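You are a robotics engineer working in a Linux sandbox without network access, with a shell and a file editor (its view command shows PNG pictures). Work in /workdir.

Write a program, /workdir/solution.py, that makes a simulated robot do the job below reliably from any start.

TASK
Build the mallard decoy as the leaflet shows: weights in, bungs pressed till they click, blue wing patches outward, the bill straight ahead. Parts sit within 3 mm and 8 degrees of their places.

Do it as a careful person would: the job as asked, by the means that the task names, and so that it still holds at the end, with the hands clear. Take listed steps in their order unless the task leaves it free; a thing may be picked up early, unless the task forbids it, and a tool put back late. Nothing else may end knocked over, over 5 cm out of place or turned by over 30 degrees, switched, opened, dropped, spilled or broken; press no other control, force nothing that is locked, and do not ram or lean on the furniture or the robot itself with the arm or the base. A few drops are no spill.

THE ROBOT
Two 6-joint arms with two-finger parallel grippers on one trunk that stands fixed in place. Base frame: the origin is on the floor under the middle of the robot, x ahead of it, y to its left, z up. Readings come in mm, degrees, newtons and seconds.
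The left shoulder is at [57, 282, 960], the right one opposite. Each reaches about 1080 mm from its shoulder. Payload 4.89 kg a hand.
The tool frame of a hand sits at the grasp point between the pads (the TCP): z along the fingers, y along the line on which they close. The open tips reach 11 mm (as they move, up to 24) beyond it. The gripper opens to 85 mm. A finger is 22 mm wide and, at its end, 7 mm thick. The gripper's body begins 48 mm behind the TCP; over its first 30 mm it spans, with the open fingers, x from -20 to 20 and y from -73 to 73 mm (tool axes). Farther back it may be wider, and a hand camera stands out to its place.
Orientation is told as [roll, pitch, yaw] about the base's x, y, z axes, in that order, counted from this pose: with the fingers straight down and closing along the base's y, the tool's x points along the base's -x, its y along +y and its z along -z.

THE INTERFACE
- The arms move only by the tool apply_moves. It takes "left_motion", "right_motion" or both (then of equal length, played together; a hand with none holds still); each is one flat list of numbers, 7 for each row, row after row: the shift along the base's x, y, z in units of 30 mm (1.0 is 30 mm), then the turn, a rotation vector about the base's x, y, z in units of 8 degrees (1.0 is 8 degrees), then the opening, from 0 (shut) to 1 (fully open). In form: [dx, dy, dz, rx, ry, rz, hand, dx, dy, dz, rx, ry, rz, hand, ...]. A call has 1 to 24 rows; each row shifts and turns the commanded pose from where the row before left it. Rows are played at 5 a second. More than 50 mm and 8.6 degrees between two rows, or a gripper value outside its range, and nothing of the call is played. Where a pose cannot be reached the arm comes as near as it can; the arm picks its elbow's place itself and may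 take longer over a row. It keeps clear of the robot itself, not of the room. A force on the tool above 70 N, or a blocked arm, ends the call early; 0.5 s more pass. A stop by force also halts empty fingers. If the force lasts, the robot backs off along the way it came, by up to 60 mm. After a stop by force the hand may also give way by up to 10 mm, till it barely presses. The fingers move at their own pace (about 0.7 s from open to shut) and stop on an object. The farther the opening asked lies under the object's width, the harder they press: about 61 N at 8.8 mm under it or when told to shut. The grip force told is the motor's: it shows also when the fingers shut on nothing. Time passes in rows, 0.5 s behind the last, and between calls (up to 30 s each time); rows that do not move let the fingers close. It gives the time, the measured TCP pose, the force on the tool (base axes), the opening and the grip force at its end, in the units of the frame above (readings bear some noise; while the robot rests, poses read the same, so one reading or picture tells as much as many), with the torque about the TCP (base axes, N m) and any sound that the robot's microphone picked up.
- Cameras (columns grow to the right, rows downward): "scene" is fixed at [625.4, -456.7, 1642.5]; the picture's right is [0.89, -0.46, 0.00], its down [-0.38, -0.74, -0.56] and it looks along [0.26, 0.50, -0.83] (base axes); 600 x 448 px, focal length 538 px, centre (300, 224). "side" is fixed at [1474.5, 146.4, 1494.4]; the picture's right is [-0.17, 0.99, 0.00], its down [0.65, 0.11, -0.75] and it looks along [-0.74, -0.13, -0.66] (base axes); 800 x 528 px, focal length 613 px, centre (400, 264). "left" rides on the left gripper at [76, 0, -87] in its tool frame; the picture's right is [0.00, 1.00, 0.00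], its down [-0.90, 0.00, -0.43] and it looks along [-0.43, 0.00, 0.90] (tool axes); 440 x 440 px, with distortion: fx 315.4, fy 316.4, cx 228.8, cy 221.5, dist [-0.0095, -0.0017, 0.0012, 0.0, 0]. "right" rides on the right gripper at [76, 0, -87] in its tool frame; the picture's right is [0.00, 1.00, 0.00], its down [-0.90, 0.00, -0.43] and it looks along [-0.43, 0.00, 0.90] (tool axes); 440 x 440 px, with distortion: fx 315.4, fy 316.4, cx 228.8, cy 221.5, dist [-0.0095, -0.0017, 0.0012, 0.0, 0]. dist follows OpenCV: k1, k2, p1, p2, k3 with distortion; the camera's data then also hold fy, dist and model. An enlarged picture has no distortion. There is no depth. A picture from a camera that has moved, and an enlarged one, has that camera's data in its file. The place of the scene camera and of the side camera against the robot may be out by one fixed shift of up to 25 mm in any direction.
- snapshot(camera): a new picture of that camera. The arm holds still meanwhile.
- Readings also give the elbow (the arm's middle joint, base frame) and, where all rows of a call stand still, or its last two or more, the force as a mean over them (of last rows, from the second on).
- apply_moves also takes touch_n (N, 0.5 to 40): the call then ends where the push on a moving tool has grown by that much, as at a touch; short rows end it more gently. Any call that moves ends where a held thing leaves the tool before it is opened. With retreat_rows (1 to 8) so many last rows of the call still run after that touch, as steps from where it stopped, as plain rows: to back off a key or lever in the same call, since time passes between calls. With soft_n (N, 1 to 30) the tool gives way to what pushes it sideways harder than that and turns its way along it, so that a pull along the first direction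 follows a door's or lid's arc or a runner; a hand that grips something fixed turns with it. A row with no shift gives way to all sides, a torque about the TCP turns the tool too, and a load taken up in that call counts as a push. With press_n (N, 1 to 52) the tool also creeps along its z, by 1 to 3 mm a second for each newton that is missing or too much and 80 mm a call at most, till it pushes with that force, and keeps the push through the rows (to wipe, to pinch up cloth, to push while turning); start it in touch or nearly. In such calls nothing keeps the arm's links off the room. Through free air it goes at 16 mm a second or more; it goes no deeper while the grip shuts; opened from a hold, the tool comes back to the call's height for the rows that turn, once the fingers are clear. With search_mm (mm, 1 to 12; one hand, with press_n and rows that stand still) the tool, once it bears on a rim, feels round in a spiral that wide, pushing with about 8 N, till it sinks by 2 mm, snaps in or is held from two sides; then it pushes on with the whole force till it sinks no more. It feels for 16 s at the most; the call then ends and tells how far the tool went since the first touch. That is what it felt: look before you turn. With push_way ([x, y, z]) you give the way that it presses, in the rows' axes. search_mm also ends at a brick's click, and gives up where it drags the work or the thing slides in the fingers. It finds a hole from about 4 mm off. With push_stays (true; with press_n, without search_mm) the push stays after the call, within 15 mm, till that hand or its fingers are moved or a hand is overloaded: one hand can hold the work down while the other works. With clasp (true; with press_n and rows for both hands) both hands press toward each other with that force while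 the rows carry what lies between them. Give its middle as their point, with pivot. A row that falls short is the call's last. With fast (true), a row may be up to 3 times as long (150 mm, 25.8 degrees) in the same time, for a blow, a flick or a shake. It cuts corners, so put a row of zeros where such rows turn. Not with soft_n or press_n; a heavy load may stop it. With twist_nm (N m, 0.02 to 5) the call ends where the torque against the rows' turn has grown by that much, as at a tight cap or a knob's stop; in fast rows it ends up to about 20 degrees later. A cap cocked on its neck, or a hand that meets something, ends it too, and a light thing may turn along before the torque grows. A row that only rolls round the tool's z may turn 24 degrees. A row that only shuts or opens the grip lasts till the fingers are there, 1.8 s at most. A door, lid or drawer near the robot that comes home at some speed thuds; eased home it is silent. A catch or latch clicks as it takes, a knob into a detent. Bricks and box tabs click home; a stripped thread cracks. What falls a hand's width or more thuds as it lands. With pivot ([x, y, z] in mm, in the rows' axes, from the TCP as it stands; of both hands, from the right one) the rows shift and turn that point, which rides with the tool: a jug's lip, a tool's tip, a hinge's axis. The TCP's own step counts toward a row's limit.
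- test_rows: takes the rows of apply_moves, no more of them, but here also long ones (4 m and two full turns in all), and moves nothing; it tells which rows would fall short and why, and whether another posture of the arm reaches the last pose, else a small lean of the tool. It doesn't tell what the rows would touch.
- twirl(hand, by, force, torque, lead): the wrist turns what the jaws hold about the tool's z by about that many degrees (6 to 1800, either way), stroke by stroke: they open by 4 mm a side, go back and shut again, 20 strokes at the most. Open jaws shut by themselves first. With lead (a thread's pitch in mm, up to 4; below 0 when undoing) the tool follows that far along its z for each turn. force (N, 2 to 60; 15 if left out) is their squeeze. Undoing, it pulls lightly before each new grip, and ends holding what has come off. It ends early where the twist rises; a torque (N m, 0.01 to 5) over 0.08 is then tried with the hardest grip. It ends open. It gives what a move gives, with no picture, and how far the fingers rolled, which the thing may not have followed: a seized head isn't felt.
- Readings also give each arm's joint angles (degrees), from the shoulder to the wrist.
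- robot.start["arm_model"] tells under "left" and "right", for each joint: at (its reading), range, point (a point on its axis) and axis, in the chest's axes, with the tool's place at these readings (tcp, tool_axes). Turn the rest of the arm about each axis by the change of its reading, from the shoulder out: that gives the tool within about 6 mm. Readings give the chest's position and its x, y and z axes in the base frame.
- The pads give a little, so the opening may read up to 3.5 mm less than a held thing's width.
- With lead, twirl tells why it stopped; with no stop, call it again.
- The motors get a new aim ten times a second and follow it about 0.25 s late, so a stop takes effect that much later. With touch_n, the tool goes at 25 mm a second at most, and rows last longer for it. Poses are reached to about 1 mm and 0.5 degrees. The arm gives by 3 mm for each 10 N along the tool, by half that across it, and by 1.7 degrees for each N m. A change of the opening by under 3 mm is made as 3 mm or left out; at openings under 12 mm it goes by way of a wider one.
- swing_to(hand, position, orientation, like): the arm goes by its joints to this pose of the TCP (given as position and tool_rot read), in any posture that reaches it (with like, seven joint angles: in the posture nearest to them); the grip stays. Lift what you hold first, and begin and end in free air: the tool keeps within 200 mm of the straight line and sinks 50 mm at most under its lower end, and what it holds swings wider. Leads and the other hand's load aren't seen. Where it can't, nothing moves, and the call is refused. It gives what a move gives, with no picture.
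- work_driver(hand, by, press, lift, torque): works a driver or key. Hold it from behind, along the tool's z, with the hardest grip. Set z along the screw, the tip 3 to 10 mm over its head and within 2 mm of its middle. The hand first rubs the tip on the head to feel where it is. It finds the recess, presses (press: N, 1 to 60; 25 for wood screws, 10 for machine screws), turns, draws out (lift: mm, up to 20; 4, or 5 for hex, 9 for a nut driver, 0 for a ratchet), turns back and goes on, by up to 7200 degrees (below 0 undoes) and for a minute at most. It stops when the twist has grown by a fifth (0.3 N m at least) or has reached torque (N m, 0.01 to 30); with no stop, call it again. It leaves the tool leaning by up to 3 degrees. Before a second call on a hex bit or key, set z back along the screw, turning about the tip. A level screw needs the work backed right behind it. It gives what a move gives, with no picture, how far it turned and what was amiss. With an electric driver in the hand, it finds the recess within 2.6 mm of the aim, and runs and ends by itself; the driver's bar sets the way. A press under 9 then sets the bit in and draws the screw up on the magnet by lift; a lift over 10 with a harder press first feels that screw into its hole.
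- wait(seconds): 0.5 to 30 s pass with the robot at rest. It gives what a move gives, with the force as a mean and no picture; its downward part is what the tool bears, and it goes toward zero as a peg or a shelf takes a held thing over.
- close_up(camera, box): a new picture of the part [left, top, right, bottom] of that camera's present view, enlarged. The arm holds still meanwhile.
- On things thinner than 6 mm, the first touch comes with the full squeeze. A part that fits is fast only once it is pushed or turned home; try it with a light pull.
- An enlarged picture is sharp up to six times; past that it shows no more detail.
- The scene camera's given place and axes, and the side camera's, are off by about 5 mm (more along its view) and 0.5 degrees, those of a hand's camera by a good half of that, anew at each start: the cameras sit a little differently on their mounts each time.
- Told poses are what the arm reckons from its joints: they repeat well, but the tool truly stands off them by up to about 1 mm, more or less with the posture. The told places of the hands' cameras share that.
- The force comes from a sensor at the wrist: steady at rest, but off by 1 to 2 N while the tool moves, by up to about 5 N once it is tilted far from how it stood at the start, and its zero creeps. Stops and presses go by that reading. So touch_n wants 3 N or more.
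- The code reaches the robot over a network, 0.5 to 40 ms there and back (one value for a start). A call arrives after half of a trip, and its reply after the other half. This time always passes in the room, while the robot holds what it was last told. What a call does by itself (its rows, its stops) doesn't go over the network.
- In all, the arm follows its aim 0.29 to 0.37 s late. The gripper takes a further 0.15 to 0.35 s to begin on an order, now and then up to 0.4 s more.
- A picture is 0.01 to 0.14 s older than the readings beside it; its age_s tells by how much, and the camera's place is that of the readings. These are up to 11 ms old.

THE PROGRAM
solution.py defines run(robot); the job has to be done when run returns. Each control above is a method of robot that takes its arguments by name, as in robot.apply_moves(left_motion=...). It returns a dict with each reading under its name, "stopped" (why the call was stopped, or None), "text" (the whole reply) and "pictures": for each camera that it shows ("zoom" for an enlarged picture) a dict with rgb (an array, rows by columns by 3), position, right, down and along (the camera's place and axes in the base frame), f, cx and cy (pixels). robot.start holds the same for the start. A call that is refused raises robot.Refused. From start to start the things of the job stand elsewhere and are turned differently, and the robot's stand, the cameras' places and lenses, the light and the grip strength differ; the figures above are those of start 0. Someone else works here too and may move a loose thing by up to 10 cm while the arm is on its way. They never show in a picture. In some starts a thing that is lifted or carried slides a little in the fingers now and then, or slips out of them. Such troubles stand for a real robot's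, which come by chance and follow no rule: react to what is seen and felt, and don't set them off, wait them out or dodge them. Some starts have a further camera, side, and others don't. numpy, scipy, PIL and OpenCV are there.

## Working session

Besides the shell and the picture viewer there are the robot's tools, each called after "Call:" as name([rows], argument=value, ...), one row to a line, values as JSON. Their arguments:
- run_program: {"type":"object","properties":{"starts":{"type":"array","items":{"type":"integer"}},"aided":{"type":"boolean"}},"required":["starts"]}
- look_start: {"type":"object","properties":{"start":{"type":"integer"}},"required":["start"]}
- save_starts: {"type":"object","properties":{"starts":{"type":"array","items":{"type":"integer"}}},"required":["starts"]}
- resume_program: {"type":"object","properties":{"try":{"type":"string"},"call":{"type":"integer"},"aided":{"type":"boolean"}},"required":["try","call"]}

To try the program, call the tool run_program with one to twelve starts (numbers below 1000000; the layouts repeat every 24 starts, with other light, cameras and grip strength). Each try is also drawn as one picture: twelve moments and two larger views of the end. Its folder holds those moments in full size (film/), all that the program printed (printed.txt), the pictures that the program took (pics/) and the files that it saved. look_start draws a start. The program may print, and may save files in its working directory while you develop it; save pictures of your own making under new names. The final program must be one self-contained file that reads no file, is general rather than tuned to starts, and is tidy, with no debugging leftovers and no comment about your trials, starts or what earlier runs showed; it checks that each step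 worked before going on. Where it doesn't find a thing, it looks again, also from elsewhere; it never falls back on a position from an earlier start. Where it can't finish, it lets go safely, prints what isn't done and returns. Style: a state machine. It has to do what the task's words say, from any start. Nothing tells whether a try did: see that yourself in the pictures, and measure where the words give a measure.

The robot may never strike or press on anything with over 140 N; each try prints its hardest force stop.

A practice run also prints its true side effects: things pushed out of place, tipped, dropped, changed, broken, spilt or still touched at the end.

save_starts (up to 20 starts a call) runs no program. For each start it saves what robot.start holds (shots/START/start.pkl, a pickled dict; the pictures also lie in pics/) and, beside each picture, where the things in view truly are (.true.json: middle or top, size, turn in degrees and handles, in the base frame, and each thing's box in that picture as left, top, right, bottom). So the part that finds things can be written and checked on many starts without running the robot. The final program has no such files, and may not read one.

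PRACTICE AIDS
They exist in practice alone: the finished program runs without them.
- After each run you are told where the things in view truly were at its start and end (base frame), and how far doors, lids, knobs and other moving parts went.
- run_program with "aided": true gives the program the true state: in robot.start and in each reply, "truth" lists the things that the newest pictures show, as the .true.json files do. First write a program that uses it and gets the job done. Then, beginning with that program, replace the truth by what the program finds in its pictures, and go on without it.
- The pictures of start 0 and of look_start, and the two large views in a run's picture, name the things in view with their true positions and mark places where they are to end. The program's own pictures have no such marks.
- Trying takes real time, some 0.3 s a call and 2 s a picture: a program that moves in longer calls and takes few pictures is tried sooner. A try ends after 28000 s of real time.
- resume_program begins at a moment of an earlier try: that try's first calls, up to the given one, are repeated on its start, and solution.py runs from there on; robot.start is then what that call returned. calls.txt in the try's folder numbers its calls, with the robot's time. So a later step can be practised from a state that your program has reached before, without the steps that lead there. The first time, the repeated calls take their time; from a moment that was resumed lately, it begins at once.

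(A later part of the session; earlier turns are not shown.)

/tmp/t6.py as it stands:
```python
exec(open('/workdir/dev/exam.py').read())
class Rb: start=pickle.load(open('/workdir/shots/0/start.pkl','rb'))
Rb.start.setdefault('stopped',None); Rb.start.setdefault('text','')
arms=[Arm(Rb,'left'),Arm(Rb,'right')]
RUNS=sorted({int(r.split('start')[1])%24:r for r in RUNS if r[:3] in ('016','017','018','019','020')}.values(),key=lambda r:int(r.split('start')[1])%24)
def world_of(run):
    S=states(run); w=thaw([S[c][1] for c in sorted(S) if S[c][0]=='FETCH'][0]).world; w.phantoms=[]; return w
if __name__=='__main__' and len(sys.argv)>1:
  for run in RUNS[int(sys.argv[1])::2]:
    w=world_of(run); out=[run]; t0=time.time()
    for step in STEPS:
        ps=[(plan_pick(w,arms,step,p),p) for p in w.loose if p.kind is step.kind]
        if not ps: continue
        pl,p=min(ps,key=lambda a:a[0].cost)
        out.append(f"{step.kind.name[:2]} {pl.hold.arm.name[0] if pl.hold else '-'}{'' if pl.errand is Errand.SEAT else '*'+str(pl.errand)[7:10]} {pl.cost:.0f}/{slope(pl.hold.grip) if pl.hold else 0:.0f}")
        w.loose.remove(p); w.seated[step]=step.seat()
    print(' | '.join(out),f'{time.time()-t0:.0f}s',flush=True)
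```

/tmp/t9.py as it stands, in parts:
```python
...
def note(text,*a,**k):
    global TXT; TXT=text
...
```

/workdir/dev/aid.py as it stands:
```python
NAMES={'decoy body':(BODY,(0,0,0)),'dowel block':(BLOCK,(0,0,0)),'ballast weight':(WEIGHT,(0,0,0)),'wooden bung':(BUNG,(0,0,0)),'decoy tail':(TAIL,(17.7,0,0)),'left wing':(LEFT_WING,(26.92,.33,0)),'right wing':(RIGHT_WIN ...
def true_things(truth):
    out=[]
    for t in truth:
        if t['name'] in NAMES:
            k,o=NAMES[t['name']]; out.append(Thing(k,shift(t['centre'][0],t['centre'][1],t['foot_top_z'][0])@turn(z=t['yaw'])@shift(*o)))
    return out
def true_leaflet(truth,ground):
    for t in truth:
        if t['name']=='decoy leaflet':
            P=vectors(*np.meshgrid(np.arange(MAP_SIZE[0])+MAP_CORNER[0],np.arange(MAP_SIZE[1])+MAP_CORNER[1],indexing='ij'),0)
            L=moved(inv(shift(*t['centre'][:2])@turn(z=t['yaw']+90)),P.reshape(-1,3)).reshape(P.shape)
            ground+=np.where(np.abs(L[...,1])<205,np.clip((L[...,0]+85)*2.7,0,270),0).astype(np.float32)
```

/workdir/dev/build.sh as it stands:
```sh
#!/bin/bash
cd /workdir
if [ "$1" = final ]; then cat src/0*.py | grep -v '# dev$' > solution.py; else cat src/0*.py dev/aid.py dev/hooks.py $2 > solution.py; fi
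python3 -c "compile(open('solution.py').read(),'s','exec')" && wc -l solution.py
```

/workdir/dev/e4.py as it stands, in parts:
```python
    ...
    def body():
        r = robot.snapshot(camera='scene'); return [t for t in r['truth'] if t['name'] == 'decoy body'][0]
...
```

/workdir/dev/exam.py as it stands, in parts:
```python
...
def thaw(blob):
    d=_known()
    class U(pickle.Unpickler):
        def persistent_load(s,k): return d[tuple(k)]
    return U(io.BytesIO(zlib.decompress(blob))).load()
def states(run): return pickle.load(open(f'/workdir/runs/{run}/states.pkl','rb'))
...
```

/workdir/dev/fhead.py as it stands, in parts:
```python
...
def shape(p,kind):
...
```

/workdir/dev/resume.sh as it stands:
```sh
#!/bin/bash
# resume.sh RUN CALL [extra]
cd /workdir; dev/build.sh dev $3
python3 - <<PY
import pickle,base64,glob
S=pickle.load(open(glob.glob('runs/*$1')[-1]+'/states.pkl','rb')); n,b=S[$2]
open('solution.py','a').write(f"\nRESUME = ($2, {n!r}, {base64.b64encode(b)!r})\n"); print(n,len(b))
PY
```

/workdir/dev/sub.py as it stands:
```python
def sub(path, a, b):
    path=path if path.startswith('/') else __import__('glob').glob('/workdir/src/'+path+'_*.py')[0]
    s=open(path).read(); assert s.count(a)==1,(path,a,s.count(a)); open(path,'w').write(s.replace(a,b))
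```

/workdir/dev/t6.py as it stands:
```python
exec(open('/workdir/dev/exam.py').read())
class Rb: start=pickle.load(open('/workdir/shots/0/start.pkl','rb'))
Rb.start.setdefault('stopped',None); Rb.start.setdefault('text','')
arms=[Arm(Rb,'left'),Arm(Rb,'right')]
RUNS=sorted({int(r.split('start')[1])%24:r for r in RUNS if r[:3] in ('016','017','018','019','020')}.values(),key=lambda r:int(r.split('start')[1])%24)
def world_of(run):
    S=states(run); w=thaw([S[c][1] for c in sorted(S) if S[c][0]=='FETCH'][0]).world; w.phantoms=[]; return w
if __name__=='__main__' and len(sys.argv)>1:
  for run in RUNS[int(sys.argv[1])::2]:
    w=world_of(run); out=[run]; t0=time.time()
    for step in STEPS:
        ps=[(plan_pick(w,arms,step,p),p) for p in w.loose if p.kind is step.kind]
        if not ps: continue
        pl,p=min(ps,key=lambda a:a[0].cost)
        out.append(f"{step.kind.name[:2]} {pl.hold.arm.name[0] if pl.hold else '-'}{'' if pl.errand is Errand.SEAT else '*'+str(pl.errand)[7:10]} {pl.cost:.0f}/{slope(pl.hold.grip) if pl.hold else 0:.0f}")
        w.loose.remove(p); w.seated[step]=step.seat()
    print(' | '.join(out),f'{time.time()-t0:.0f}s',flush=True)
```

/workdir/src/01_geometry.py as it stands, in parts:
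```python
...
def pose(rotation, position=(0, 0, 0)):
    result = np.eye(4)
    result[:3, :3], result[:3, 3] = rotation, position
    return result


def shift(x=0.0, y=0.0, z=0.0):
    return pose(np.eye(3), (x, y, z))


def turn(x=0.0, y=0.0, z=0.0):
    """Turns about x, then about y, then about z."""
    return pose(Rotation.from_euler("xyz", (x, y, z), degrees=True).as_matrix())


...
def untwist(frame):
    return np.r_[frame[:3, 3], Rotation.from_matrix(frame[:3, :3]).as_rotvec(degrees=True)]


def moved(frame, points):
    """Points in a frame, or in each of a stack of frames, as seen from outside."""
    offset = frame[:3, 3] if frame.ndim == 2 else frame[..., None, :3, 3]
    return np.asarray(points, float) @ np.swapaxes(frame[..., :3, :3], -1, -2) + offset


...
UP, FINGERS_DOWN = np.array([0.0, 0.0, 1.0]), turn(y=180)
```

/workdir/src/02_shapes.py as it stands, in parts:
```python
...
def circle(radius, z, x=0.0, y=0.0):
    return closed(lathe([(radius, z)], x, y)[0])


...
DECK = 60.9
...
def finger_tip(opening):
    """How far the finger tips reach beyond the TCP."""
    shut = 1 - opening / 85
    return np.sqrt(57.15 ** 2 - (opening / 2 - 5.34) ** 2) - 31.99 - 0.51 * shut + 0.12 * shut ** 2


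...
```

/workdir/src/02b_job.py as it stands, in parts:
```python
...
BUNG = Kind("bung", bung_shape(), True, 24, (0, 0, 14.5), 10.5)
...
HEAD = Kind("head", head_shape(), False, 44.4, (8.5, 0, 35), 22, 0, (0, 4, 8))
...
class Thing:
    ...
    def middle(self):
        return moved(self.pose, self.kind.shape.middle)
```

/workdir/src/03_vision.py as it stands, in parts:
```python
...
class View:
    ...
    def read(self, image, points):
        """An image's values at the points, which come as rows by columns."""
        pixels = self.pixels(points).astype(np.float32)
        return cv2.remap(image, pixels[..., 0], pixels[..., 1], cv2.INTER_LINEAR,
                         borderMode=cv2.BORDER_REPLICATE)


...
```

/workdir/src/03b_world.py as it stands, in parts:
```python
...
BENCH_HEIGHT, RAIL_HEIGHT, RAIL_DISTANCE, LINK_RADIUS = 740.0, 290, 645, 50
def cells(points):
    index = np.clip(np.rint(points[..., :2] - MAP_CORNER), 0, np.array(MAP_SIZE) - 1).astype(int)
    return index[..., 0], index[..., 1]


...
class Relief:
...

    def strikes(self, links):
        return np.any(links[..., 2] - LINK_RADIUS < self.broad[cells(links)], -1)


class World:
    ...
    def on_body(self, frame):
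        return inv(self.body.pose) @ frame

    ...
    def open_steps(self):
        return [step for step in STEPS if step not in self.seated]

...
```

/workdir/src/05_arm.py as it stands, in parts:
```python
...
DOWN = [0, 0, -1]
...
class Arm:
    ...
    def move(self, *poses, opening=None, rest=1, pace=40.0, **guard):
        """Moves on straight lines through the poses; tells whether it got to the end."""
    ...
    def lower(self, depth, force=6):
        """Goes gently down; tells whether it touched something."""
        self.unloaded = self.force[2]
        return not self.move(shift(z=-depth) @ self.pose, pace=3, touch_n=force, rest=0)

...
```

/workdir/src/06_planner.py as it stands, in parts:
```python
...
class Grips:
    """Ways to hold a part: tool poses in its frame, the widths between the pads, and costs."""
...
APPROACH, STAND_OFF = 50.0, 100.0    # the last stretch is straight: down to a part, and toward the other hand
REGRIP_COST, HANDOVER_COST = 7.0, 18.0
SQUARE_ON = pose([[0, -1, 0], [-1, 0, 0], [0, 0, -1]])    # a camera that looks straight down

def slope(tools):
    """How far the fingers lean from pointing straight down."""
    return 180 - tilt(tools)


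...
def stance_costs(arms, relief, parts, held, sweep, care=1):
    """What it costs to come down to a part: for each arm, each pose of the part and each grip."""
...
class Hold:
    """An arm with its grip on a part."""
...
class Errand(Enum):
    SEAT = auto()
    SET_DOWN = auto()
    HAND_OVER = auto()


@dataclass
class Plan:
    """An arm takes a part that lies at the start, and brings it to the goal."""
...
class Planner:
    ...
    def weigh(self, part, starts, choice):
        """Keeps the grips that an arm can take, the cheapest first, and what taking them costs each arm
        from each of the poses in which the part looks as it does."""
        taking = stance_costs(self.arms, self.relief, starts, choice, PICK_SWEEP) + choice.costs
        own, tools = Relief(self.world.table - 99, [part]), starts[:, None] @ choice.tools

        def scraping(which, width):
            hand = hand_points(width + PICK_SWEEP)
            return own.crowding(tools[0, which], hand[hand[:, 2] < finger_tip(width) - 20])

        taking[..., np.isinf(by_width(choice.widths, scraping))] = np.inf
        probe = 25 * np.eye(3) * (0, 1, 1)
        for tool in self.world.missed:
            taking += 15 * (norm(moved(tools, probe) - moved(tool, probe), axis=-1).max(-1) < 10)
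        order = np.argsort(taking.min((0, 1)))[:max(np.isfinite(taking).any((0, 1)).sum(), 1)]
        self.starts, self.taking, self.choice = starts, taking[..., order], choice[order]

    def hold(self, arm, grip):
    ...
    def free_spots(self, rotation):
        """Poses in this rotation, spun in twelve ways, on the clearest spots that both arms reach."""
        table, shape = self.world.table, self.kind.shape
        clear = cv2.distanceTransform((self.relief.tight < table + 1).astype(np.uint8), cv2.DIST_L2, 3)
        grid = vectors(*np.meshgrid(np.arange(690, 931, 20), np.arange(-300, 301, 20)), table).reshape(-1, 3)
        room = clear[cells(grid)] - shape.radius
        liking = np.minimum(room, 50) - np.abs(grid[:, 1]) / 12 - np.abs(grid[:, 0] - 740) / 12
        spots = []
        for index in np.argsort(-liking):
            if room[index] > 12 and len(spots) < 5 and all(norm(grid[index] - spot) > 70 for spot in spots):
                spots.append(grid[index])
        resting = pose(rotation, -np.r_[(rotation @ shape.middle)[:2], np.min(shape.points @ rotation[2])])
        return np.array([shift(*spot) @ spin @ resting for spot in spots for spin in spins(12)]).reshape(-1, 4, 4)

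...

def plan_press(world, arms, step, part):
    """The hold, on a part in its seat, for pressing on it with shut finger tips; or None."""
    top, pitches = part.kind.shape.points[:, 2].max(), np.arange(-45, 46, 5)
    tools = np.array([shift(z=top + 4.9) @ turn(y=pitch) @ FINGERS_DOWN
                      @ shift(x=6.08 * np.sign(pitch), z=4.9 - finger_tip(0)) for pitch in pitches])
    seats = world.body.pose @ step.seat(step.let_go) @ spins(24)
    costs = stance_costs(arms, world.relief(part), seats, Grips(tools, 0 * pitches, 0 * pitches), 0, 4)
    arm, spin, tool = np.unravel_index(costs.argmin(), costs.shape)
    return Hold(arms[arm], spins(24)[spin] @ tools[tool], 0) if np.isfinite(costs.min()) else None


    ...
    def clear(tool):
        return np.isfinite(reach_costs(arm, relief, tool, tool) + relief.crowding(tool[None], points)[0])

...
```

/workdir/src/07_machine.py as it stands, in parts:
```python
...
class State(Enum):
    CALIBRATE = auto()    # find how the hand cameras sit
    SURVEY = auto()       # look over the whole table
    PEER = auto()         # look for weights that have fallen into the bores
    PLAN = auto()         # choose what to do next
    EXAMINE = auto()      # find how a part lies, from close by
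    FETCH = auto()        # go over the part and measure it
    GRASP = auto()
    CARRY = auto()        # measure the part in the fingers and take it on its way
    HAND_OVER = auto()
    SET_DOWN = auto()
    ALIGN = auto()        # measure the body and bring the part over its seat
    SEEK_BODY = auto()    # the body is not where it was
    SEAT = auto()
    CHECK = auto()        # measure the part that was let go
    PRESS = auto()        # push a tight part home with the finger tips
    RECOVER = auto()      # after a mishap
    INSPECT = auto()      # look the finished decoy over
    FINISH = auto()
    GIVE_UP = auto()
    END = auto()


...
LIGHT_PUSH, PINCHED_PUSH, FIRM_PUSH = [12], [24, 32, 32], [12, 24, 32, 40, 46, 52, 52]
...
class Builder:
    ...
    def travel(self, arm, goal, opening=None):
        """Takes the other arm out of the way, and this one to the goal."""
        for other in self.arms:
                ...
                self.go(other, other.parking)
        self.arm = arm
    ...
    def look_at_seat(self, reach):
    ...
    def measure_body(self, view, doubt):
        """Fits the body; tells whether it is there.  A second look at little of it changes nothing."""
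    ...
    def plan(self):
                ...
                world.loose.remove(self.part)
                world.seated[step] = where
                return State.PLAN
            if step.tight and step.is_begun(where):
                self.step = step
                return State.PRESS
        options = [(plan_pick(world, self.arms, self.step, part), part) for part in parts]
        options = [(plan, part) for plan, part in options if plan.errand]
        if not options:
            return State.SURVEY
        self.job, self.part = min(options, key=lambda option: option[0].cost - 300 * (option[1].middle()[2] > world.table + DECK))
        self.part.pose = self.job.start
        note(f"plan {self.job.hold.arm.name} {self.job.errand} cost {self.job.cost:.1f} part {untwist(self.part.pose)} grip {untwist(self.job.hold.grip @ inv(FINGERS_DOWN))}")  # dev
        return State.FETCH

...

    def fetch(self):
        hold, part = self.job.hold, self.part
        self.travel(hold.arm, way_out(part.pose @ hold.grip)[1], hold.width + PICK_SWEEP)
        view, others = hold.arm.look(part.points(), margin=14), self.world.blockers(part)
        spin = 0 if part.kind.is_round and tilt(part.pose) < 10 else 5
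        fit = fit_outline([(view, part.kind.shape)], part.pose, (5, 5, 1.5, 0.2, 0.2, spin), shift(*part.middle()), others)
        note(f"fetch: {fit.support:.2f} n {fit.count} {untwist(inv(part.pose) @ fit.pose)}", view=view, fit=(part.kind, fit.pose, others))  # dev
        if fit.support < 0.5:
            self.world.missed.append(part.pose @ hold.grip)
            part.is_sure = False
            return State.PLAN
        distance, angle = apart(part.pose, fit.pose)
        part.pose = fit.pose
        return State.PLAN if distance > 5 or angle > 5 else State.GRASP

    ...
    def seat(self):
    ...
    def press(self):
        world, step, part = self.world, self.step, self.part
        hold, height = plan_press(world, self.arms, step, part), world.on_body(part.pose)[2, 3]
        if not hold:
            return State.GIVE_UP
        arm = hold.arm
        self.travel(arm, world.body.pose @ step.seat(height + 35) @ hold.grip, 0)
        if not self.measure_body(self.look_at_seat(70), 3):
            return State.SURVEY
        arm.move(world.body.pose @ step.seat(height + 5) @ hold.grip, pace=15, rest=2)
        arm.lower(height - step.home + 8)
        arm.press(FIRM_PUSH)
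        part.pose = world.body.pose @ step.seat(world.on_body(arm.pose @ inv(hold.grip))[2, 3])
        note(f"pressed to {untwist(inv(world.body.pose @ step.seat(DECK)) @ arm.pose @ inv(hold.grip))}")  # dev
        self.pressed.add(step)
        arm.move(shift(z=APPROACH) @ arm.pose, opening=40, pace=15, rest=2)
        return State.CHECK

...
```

```bash
cd /workdir; cat > /tmp/e.py <<'EOF'
exec(open('/workdir/dev/sub.py').read())
sub('06','''        probe = 25 * np.eye(3) * (0, 1, 1)
        for tool in self.world.missed:
            taking += 15 * (norm(moved(tools, probe) - moved(tool, probe), axis=-1).max(-1) < 10)
''','''        for tool in self.world.missed:
            off = inv(tool) @ tools
            alike = np.minimum(np.abs(off[..., 1, 1]), off[..., 2, 2]) > np.cos(np.radians(25))
            taking += 15 * (alike & (norm(off[..., :3, 3], axis=-1) < 20))
''')
sub('06','''def plan_press(world, arms, step, part):
    """The hold, on a part in its seat, for pressing on it with shut finger tips; or None."""
    top, pitches = part.kind.shape.points[:, 2].max(), np.arange(-45, 46, 5)
    tools = np.array([shift(z=top + 4.9) @ turn(y=pitch) @ FINGERS_DOWN
                      @ shift(x=6.08 * np.sign(pitch), z=4.9 - finger_tip(0)) for pitch in pitches])
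    seats = world.body.pose @ step.seat(step.let_go) @ spins(24)
    costs = stance_costs(arms, world.relief(part), seats, Grips(tools, 0 * pitches, 0 * pitches), 0, 4)
    arm, spin, tool = np.unravel_index(costs.argmin(), costs.shape)
    return Hold(arms[arm], spins(24)[spin] @ tools[tool], 0) if np.isfinite(costs.min()) else None
''','''def plan_touch(arms, relief, frames):
    """The hold with which shut finger tips touch the origin of each of these level frames; or None."""
    tools = np.array([spin @ shift(z=4.9) @ turn(y=pitch) @ FINGERS_DOWN
                      @ shift(x=6.08 * np.sign(pitch), z=4.9 - finger_tip(0))
                      for spin in spins(24) for pitch in range(-45, 46, 5)])
    touches = Grips(tools, *np.zeros((2, len(tools))))
    costs = stance_costs(arms, relief, np.array(frames), touches, 0, 4).sum(1)
    arm, tool = np.unravel_index(costs.argmin(), costs.shape)
    return Hold(arms[arm], tools[tool], 0) if np.isfinite(costs.min()) else None


def plan_drag(world, arms, part):
    """A plan to draw a part that no grip reaches, under the finger tips, to where there is more room."""
    relief, points = world.relief(part), part.points()
    room = relief.room(points[:, 2].min() + 3)
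    crown = points[norm((points - points.mean(0))[:, :2], axis=1) < 8]
    crown = crown[crown[:, 2] > crown[:, 2].max() - 0.7].mean(0)

    def liking(way):
        nearer = norm((crown - FAVOURITE_SPOT)[:2]) - norm((crown + way - FAVOURITE_SPOT)[:2])
        return nearer / 5 + sum(min(room[cells(points + way * share)].min(), 30) for share in (0.3, 0.6, 1))

    for way in sorted(40 * spins(16)[:, :3, 0], key=liking, reverse=True)[:5]:
        frames = [shift(*crown + way * share) for share in (0, 0.5, 1)]
        hold = plan_touch(arms, relief, frames)
        if hold:
            return Plan(0, Errand.DRAG, hold, frames[0], frames[-1])
    return Plan(np.inf)
''')
sub('06','''    HAND_OVER = auto()
''','''    HAND_OVER = auto()
    DRAG = auto()
''')
sub('06','''        clear = cv2.distanceTransform((self.relief.tight < table + 1).astype(np.uint8), cv2.DIST_L2, 3)
''','')
sub('06','''        room = clear[cells(grid)] - shape.radius
        liking = np.minimum(room, 50) - np.abs(grid[:, 1]) / 12 - np.abs(grid[:, 0] - 740) / 12
''','''        room = self.relief.room(table + 1)[cells(grid)] - shape.radius
        liking = np.minimum(room, 50) - np.abs(grid - FAVOURITE_SPOT).sum(1) / 12
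''')
sub('06','''SQUARE_ON = ''','''FAVOURITE_SPOT = np.array([740, 0, BENCH_HEIGHT])    # both arms reach it with ease
SQUARE_ON = ''')
sub('03b','''    def strikes(self, links):''','''    def room(self, height):
        """For each spot, how far off the nearest thing is that stands higher than this."""
        return cv2.distanceTransform((self.tight < height).astype(np.uint8), cv2.DIST_L2, 3)

    def strikes(self, links):''')
sub('07','''        hold, height = plan_press(world, self.arms, step, part), world.on_body(part.pose)[2, 3]
        if not hold:
            return State.GIVE_UP
        arm = hold.arm
        self.travel(arm, world.body.pose @ step.seat(height + 35) @ hold.grip, 0)
        if not self.measure_body(self.look_at_seat(70), 3):
            return State.SURVEY
        arm.move(world.body.pose @ step.seat(height + 5) @ hold.grip, pace=15, rest=2)
        arm.lower(height - step.home + 8)
        arm.press(FIRM_PUSH)
        part.pose = world.body.pose @ step.seat(world.on_body(arm.pose @ inv(hold.grip))[2, 3])
        note(f"pressed to {untwist(inv(world.body.pose @ step.seat(DECK)) @ arm.pose @ inv(hold.grip))}")  # dev
''','''        top, height = shift(z=part.kind.shape.points[:, 2].max()), world.on_body(part.pose)[2, 3]
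        hold = plan_touch(self.arms, world.relief(part), [world.body.pose @ step.seat(step.let_go) @ top])
        if not hold:
            return State.GIVE_UP
        arm, grip = hold.arm, top @ hold.grip
        self.travel(arm, world.body.pose @ step.seat(height + 35) @ grip, 0)
        if not self.measure_body(self.look_at_seat(70), 3):
            return State.SURVEY
        arm.move(world.body.pose @ step.seat(height + 5) @ grip, pace=15, rest=2)
        arm.lower(height - step.home + 8)
        arm.press(FIRM_PUSH)
        part.pose = world.body.pose @ step.seat(world.on_body(arm.pose @ inv(grip))[2, 3])
        note(f"pressed to {untwist(inv(world.body.pose @ step.seat(DECK)) @ arm.pose @ inv(grip))}")  # dev
''')
sub('07','''        if not options:
            return State.SURVEY
''','''        if not options:
            self.job = plan_drag(world, self.arms, self.part)
            return State.DRAG if self.job.errand else State.SURVEY
''')
sub('07','''    def fetch(self):
''','''    def drag(self):
        job, arm = self.job, self.job.hold.arm
        way = job.goal @ inv(job.start)
        self.travel(arm, shift(z=APPROACH) @ job.start @ job.hold.grip, 0)
        arm.move(shift(z=8) @ job.start @ job.hold.grip, pace=15, touch_n=5, rest=0)
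        if arm.lower(12, force=4):
            note(f"drag from {arm.pose[:3, 3]} by {way[:3, 3]} force {arm.force}")  # dev
            arm.move(way @ arm.pose, pace=3, press_n=float(np.clip(arm.unloaded + 5, 1, 12)), push_way=DOWN)
            note(f"dragged to {arm.pose[:3, 3]} force {arm.force}")  # dev
            self.part.pose = way @ self.part.pose
        arm.move(shift(z=APPROACH) @ arm.pose, pace=10)
        self.part.is_sure = False
        return State.PLAN

    def fetch(self):
''')
sub('07','''    FETCH = auto() ''','''    DRAG = auto()         # draw a part out of a tight spot
    FETCH = auto() ''')
EOF
python3 /tmp/e.py; cat > /tmp/n.py <<'EOF'
exec(open('/tmp/t6.py').read())
for run,call in (('020_start51',170),('020_start57',328),('020_start60',509)):
    b=thaw(states(run)[call][1]); w=b.world; step=w.open_steps()[0]
    part=[p for p in w.loose if p.kind is step.kind][0]; t0=time.time()
    pl=plan_drag(w,b.arms,part); print(run,pl.errand,pl.hold and (pl.hold.arm.name,pl.start[:3,3],pl.goal[:3,3]-pl.start[:3,3],slope(pl.hold.grip)),time.time()-t0)
EOF
python3 /tmp/n.py
```

```text
020_start51 None None 0.8955667018890381
020_start57 Errand.DRAG ('right', array([ 754.95, -383.06,  767.53]), array([-28.28,  28.28,   0.  ]), np.float64(0.0)) 0.46692514419555664
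020_start60 Errand.DRAG ('left', array([894.39,  55.79, 810.33]), array([-36.96, -15.31,   0.  ]), np.float64(15.0)) 0.2930724620819092
```

```bash
cd /workdir; cat > /tmp/e.py <<'EOF'
exec(open('/workdir/dev/sub.py').read())
sub('06','''    crown = crown[crown[:, 2] > crown[:, 2].max() - 0.7].mean(0)
''','''    crown = crown[crown[:, 2] > crown[:, 2].max() - 0.7].mean(0) + circle(5, 0)
    crown = crown[relief.room(crown[0, 2])[cells(crown)].argmax()]
''')
sub('06','''reverse=True)[:5]:''','''reverse=True)[:8]:''')
EOF
python3 /tmp/e.py; cat >> /tmp/n.py <<'EOF'
b=thaw(states('020_start51')[170][1]); w=b.world; part=[p for p in w.loose if p.kind is BUNG][0]
r=w.relief(part); print(r.room(764)[cells(part.middle())])
im=np.clip((r.tight-740)*3,0,255).astype(np.uint8); im[cells(part.points())]=255
cv2.imwrite('/tmp/m.png',cv2.resize(im[380:640,680:920][::-1,::-1],None,fx=3,fy=3))
w.loose=[p for p in w.loose if p.kind is not HEAD]; pl=plan_drag(w,b.arms,part); print(run,pl.errand,pl.hold and (pl.hold.arm.name,pl.start[:3,3],pl.goal[:3,3]-pl.start[:3,3],slope(pl.hold.grip)))
EOF
python3 /tmp/n.py
```

```text
020_start51 Errand.DRAG ('right', array([955.63,   5.05, 764.79]), array([ 15.31, -36.96,   0.  ]), np.float64(20.0)) 0.7919857501983643
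020_start57 Errand.DRAG ('right', array([ 757.22, -387.52,  767.53]), array([-28.28,  28.28,   0.  ]), np.float64(0.0)) 0.4740898609161377
020_start60 Errand.DRAG ('left', array([892.12,  51.33, 810.33]), array([-36.96, -15.31,   0.  ]), np.float64(9.999999999999972)) 0.3510253429412842
10.505
020_start60 Errand.DRAG ('left', array([955.63,   5.05, 764.79]), array([15.31, 36.96,  0.  ]), np.float64(20.0))
```

View /tmp/m.png

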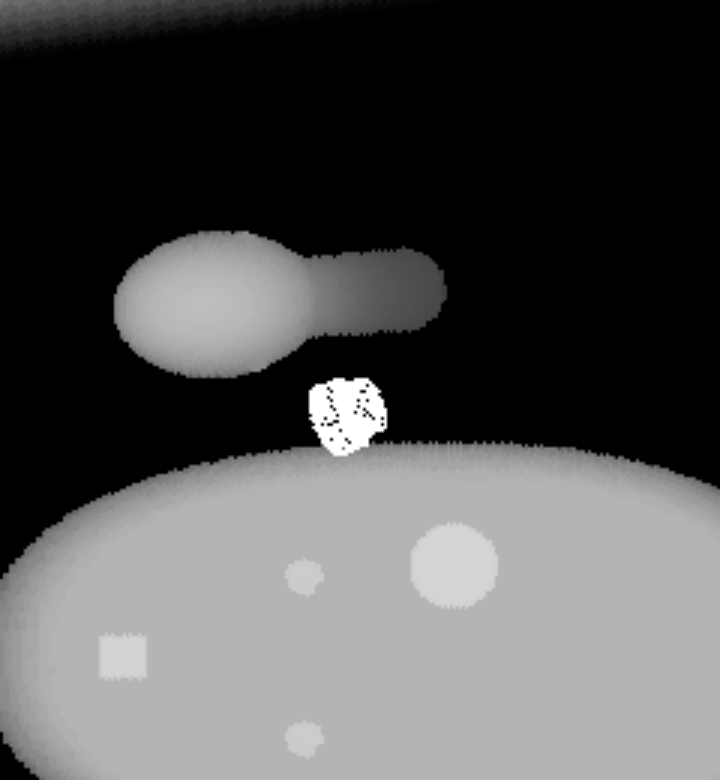

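```bash
cd /workdir; cat > dev/x4.py <<'EOF'
def experiment(b): return State.PLAN
EOF
dev/resume.sh 020_start51 170 dev/x4.py; sed -n 168,173p runs/020_start51/calls.txt | cut -c1-150
```

```text
2346 solution.py
SURVEY 12358
168 388.9 s apply_moves
169 391.0 s apply_moves
170 391.0 s close_up
171 399.1 s apply_moves
172 404.6 s apply_moves
173 405.7 s apply_moves
```

Call:
resume_program(try="020_start51", call=170, aided=true)

```text
start 51: the program ran to its end; ended at 1098 s after 262 calls; force stops 0; side effects: none; picture: runs/021_start51/film.png
truly, at the start (base frame, mm): decoy body middle [870.0, -16.0, 775.0], turned -90.0 degrees; ballast weight middle [736.0, 48.0, 755.0], turned -118.0 degrees; left wing middle [851.0, -433.0, 754.0], turned -92.0 degrees; ballast weight middle [651.0, 221.0, 755.0], turned -143.0 degrees; right wing middle [814.0, -248.0, 754.0], turned 78.0 degrees; decoy tail middle [901.0, 205.0, 756.0], turned 12.0 degrees; neck dowel middle [709.0, -224.0, 771.0], turned -64.0 degrees; neck ring middle [751.0, 360.0, 744.0], turned 134.0 degrees; decoy head middle [991.0, 26.0, 772.0], turned -84.0 degrees; wooden bung middle [750.0, -137.0, 749.0], turned 124.0 degrees; wooden bung middle [788.0, 224.0, 749.0], turned 111.0 degrees; dowel block middle [709.0, -224.0, 750.0], turned -64.0 degrees
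truly, at the end (base frame, mm): decoy body middle [870.0, -16.0, 775.0], turned -90.0 degrees; ballast weight middle [901.0, -32.0, 775.0], turned 157.0 degrees; left wing middle [851.0, -433.0, 754.0], turned -92.0 degrees; ballast weight middle [839.0, -31.0, 775.0], turned -21.0 degrees; right wing middle [814.0, -248.0, 754.0], turned 78.0 degrees; decoy tail middle [901.0, 205.0, 756.0], turned 12.0 degrees; neck dowel middle [709.0, -224.0, 771.0], turned -64.0 degrees; neck ring middle [751.0, 360.0, 744.0], turned 134.0 degrees; decoy head middle [994.0, 27.0, 772.0], turned -80.0 degrees; wooden bung middle [983.0, -36.0, 749.0], turned -122.0 degrees; wooden bung middle [901.0, -32.0, 802.0], turned 165.0 degrees
Not done: bung, tail, left wing, right wing, dowel, ring, head
 DRAG EXAMINE SURVEY SURVEY SURVEY EXAMINE DRAG EXAMINE DRAG EXAMINE EXAMINE DRAG EXAMINE EXAMINE DRAG EXAMINE DRAG EXAMINE EXAMINE DRAG EXAMINE EXAMINE DRAG EXAMINE EXAMINE DRAG EXAMINE GIVE_UP
```

```bash
cd /workdir; grep -E "^==|drag|examined|TRUTH bung|found bung|!!|~~" runs/021_start51/log.txt | grep -v "== PLAN" | cut -c1-170
```

```text
== DRAG bung   [call 170 t 0 cpu 4]
    drag from [954.9   4.7 791. ] by [ 15.31 -36.96   0.  ] force [-0.2 -0.2  2.1]
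    dragged to [970.6 -31.4 778.7] force [ 0.1 -0.8  0.5]
== EXAMINE bung   [call 178 t 419.6 cpu 4]
    examined: q 0.76 moved 27 0.91 n 727 at [957.5   -9.16 749.12] tilt 0 of 32
    TRUTH bung d1 t0/0
== SURVEY bung   [call 188 t 434.3 cpu 22]
== SURVEY bung   [call 207 t 492.7 cpu 31]
== SURVEY bung   [call 226 t 538.1 cpu 41]
    found bung q 0.81 s 1393 at [957.09  -7.77 754.44] tilt 127 True
== EXAMINE bung   [call 245 t 585.1 cpu 55]
    examined: q 0.75 moved 2 0.86 n 970 at [957.47  -9.42 749.4 ] tilt 0 of 45
    TRUTH bung d1 t0/0
== DRAG bung   [call 258 t 625.5 cpu 77]
    drag from [960.3 -13.  785.2] by [ 15.31 -36.96   0.  ] force [ 0.6 -0.3  2. ]
    dragged to [976.2 -48.9 774.3] force [-0.2  0.   1.1]
== EXAMINE bung   [call 263 t 661.5 cpu 77]
    examined: q 0.78 moved 25 0.84 n 914 at [962.77 -22.4  751.09] tilt 70 of 42
    TRUTH bung d1 t70/70
== DRAG bung   [call 273 t 676.1 cpu 93]
    drag from [964.5 -31.3 790.2] by [ 15.31 -36.96   0.  ] force [0.1 0.  2.4]
    dragged to [979.2 -67.3 774.3] force [0.  0.  0.9]
== EXAMINE bung   [call 279 t 708.6 cpu 93]
    examined: q 0.67 moved 38 0.03 n 881 at [977.08 -59.57 751.3 ] tilt 65 of 1
    TRUTH bung d2 t70/154
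== EXAMINE bung   [call 289 t 722.2 cpu 96]
    examined: q 0.78 moved 1 0.91 n 1010 at [962.79 -22.37 750.96] tilt 70 of 45
    TRUTH bung d1 t70/70
== DRAG bung   [call 299 t 741.9 cpu 114]
    drag from [963.8 -30.7 790.2] by [ 15.31 -36.96   0.  ] force [ 0.1 -0.3  1.9]
    dragged to [978.7 -66.9 773.2] force [ 0.3 -0.1  0.9]
== EXAMINE bung   [call 305 t 776.5 cpu 114]
    examined: q 0.73 moved 38 0.04 n 868 at [976.26 -59.96 751.31] tilt 68 of 1
    TRUTH bung d4 t90/127
== EXAMINE bung   [call 315 t 790.0 cpu 117]
    examined: q 0.74 moved 5 0.89 n 855 at [964.63 -25.86 751.23] tilt 90 of 45
    TRUTH bung d1 t90/90
== DRAG bung   [call 325 t 809.5 cpu 133]
    drag from [965.3 -34.6 788.6] by [ 15.31 -36.96   0.  ] force [-0.4 -0.1  1.6]
    dragged to [980.4 -71.2 772.4] force [0.  0.2 0.7]
== EXAMINE bung   [call 331 t 842.5 cpu 133]
    examined: q 0.72 moved 21 0.86 n 629 at [974.46 -42.72 749.32] tilt 180 of 45
    TRUTH bung d1 t180/180
== DRAG bung   [call 341 t 856.0 cpu 149]
    drag from [971.4 -46.4 784.9] by [ 15.31 -36.96   0.  ] force [0.  0.1 2.2]
    dragged to [986.8 -83.1 778.2] force [-0.7  0.2  1.2]
== EXAMINE bung   [call 347 t 888.9 cpu 149]
    examined: q 0.75 moved 41 0.11 n 690 at [991.09 -80.61 747.79] tilt 174 of 1
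    TRUTH bung d3 t180/166
== EXAMINE bung   [call 356 t 901.3 cpu 152]
    examined: q 0.78 moved 2 0.86 n 665 at [980.01 -40.16 749.04] tilt 180 of 45
    TRUTH bung d1 t180/180
== DRAG bung   [call 366 t 920.6 cpu 168]
    drag from [975.7 -45.6 785.2] by [  0. -40.   0.] force [-0.1 -0.2  1.9]
    dragged to [976.5 -86.4 772.3] force [ 0.  -0.2  0.7]
== EXAMINE bung   [call 371 t 948.6 cpu 168]
    examined: q 0.86 moved 44 0.06 n 671 at [987.06 -81.22 753.58] tilt 179 of 1
    TRUTH bung d2 t180/169
== EXAMINE bung   [call 381 t 962.1 cpu 172]
    examined: q 0.87 moved 1 0.79 n 690 at [981.95 -36.2  749.08] tilt 179 of 45
    TRUTH bung d1 t180/179
== DRAG bung   [call 391 t 980.5 cpu 188]
    drag from [976.4 -41.4 784.9] by [  0. -40.   0.] force [0.4 0.  2.2]
    dragged to [976.5 -82.  773.9] force [-0.3 -0.2  1.2]
== EXAMINE bung   [call 396 t 1012.3 cpu 189]
    examined: q 0.90 moved 41 0.07 n 692 at [987.98 -77.34 752.22] tilt 178 of 1
    TRUTH bung d3 t180/81
== EXAMINE bung   [call 406 t 1025.4 cpu 192]
    examined: q 0.88 moved 1 0.73 n 687 at [982.63 -34.97 748.98] tilt 179 of 45
== DRAG bung   [call 416 t 1043.1 cpu 209]
    drag from [977.7 -43.1 785. ] by [  0. -40.   0.] force [-0.2  0.   2.3]
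    dragged to [978.1 -83.8 768.7] force [1.3 1.4 3.3]
== EXAMINE bung   [call 421 t 1073.9 cpu 209]
    examined: q 0.86 moved 40 0.09 n 681 at [989.01 -74.67 751.05] tilt 169 of 1
    TRUTH bung d3 t180/169
== GIVE_UP bung   [call 430 t 1087.1 cpu 213]
```

```bash
cd /workdir; ls; wc -l src/*; cat dev/build.sh; ls runs
```

```text
dev
pics
runs
shots
solution.py
src
src_v1
start0
    88 src/01_geometry.py
   317 src/02_shapes.py
    94 src/02b_job.py
   147 src/03_vision.py
   102 src/03b_world.py
   357 src/04_finder.py
   195 src/05_arm.py
   441 src/06_planner.py
   502 src/07_machine.py
  2243 total
#!/bin/bash
cd /workdir
if [ "$1" = final ]; then cat src/0*.py | grep -v '# dev$' > solution.py; else cat src/0*.py dev/aid.py dev/hooks.py $2 > solution.py; fi
python3 -c "compile(open('solution.py').read(),'s','exec')" && wc -l solution.py
002_start0
003_start15
004_start0
005_start9
006_start9
007_start0
007_start12
007_start2
007_start3
008_start5
009_start5
010_start5
011_start5
012_start14
012_start4
012_start5
012_start9
013_start4
014_start0
014_start1
014_start2
014_start3
015_start30
015_start31
015_start32
015_start34
015_start35
015_start36
015_start37
015_start39
015_start40
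015_start41
015_start42
015_start43
016_start3
017_start0
017_start1
017_start2
017_start4
017_start5
017_start6
018_start10
018_start11
018_start12
018_start13
018_start14
018_start15
018_start16
018_start17
018_start6
018_start7
018_start8
018_start9
019_start48
019_start49
019_start50
019_start51
019_start53
019_start55
019_start57
019_start58
020_start18
020_start19
020_start48
020_start49
020_start51
020_start53
020_start55
020_start57
020_start58
020_start60
021_start51
```

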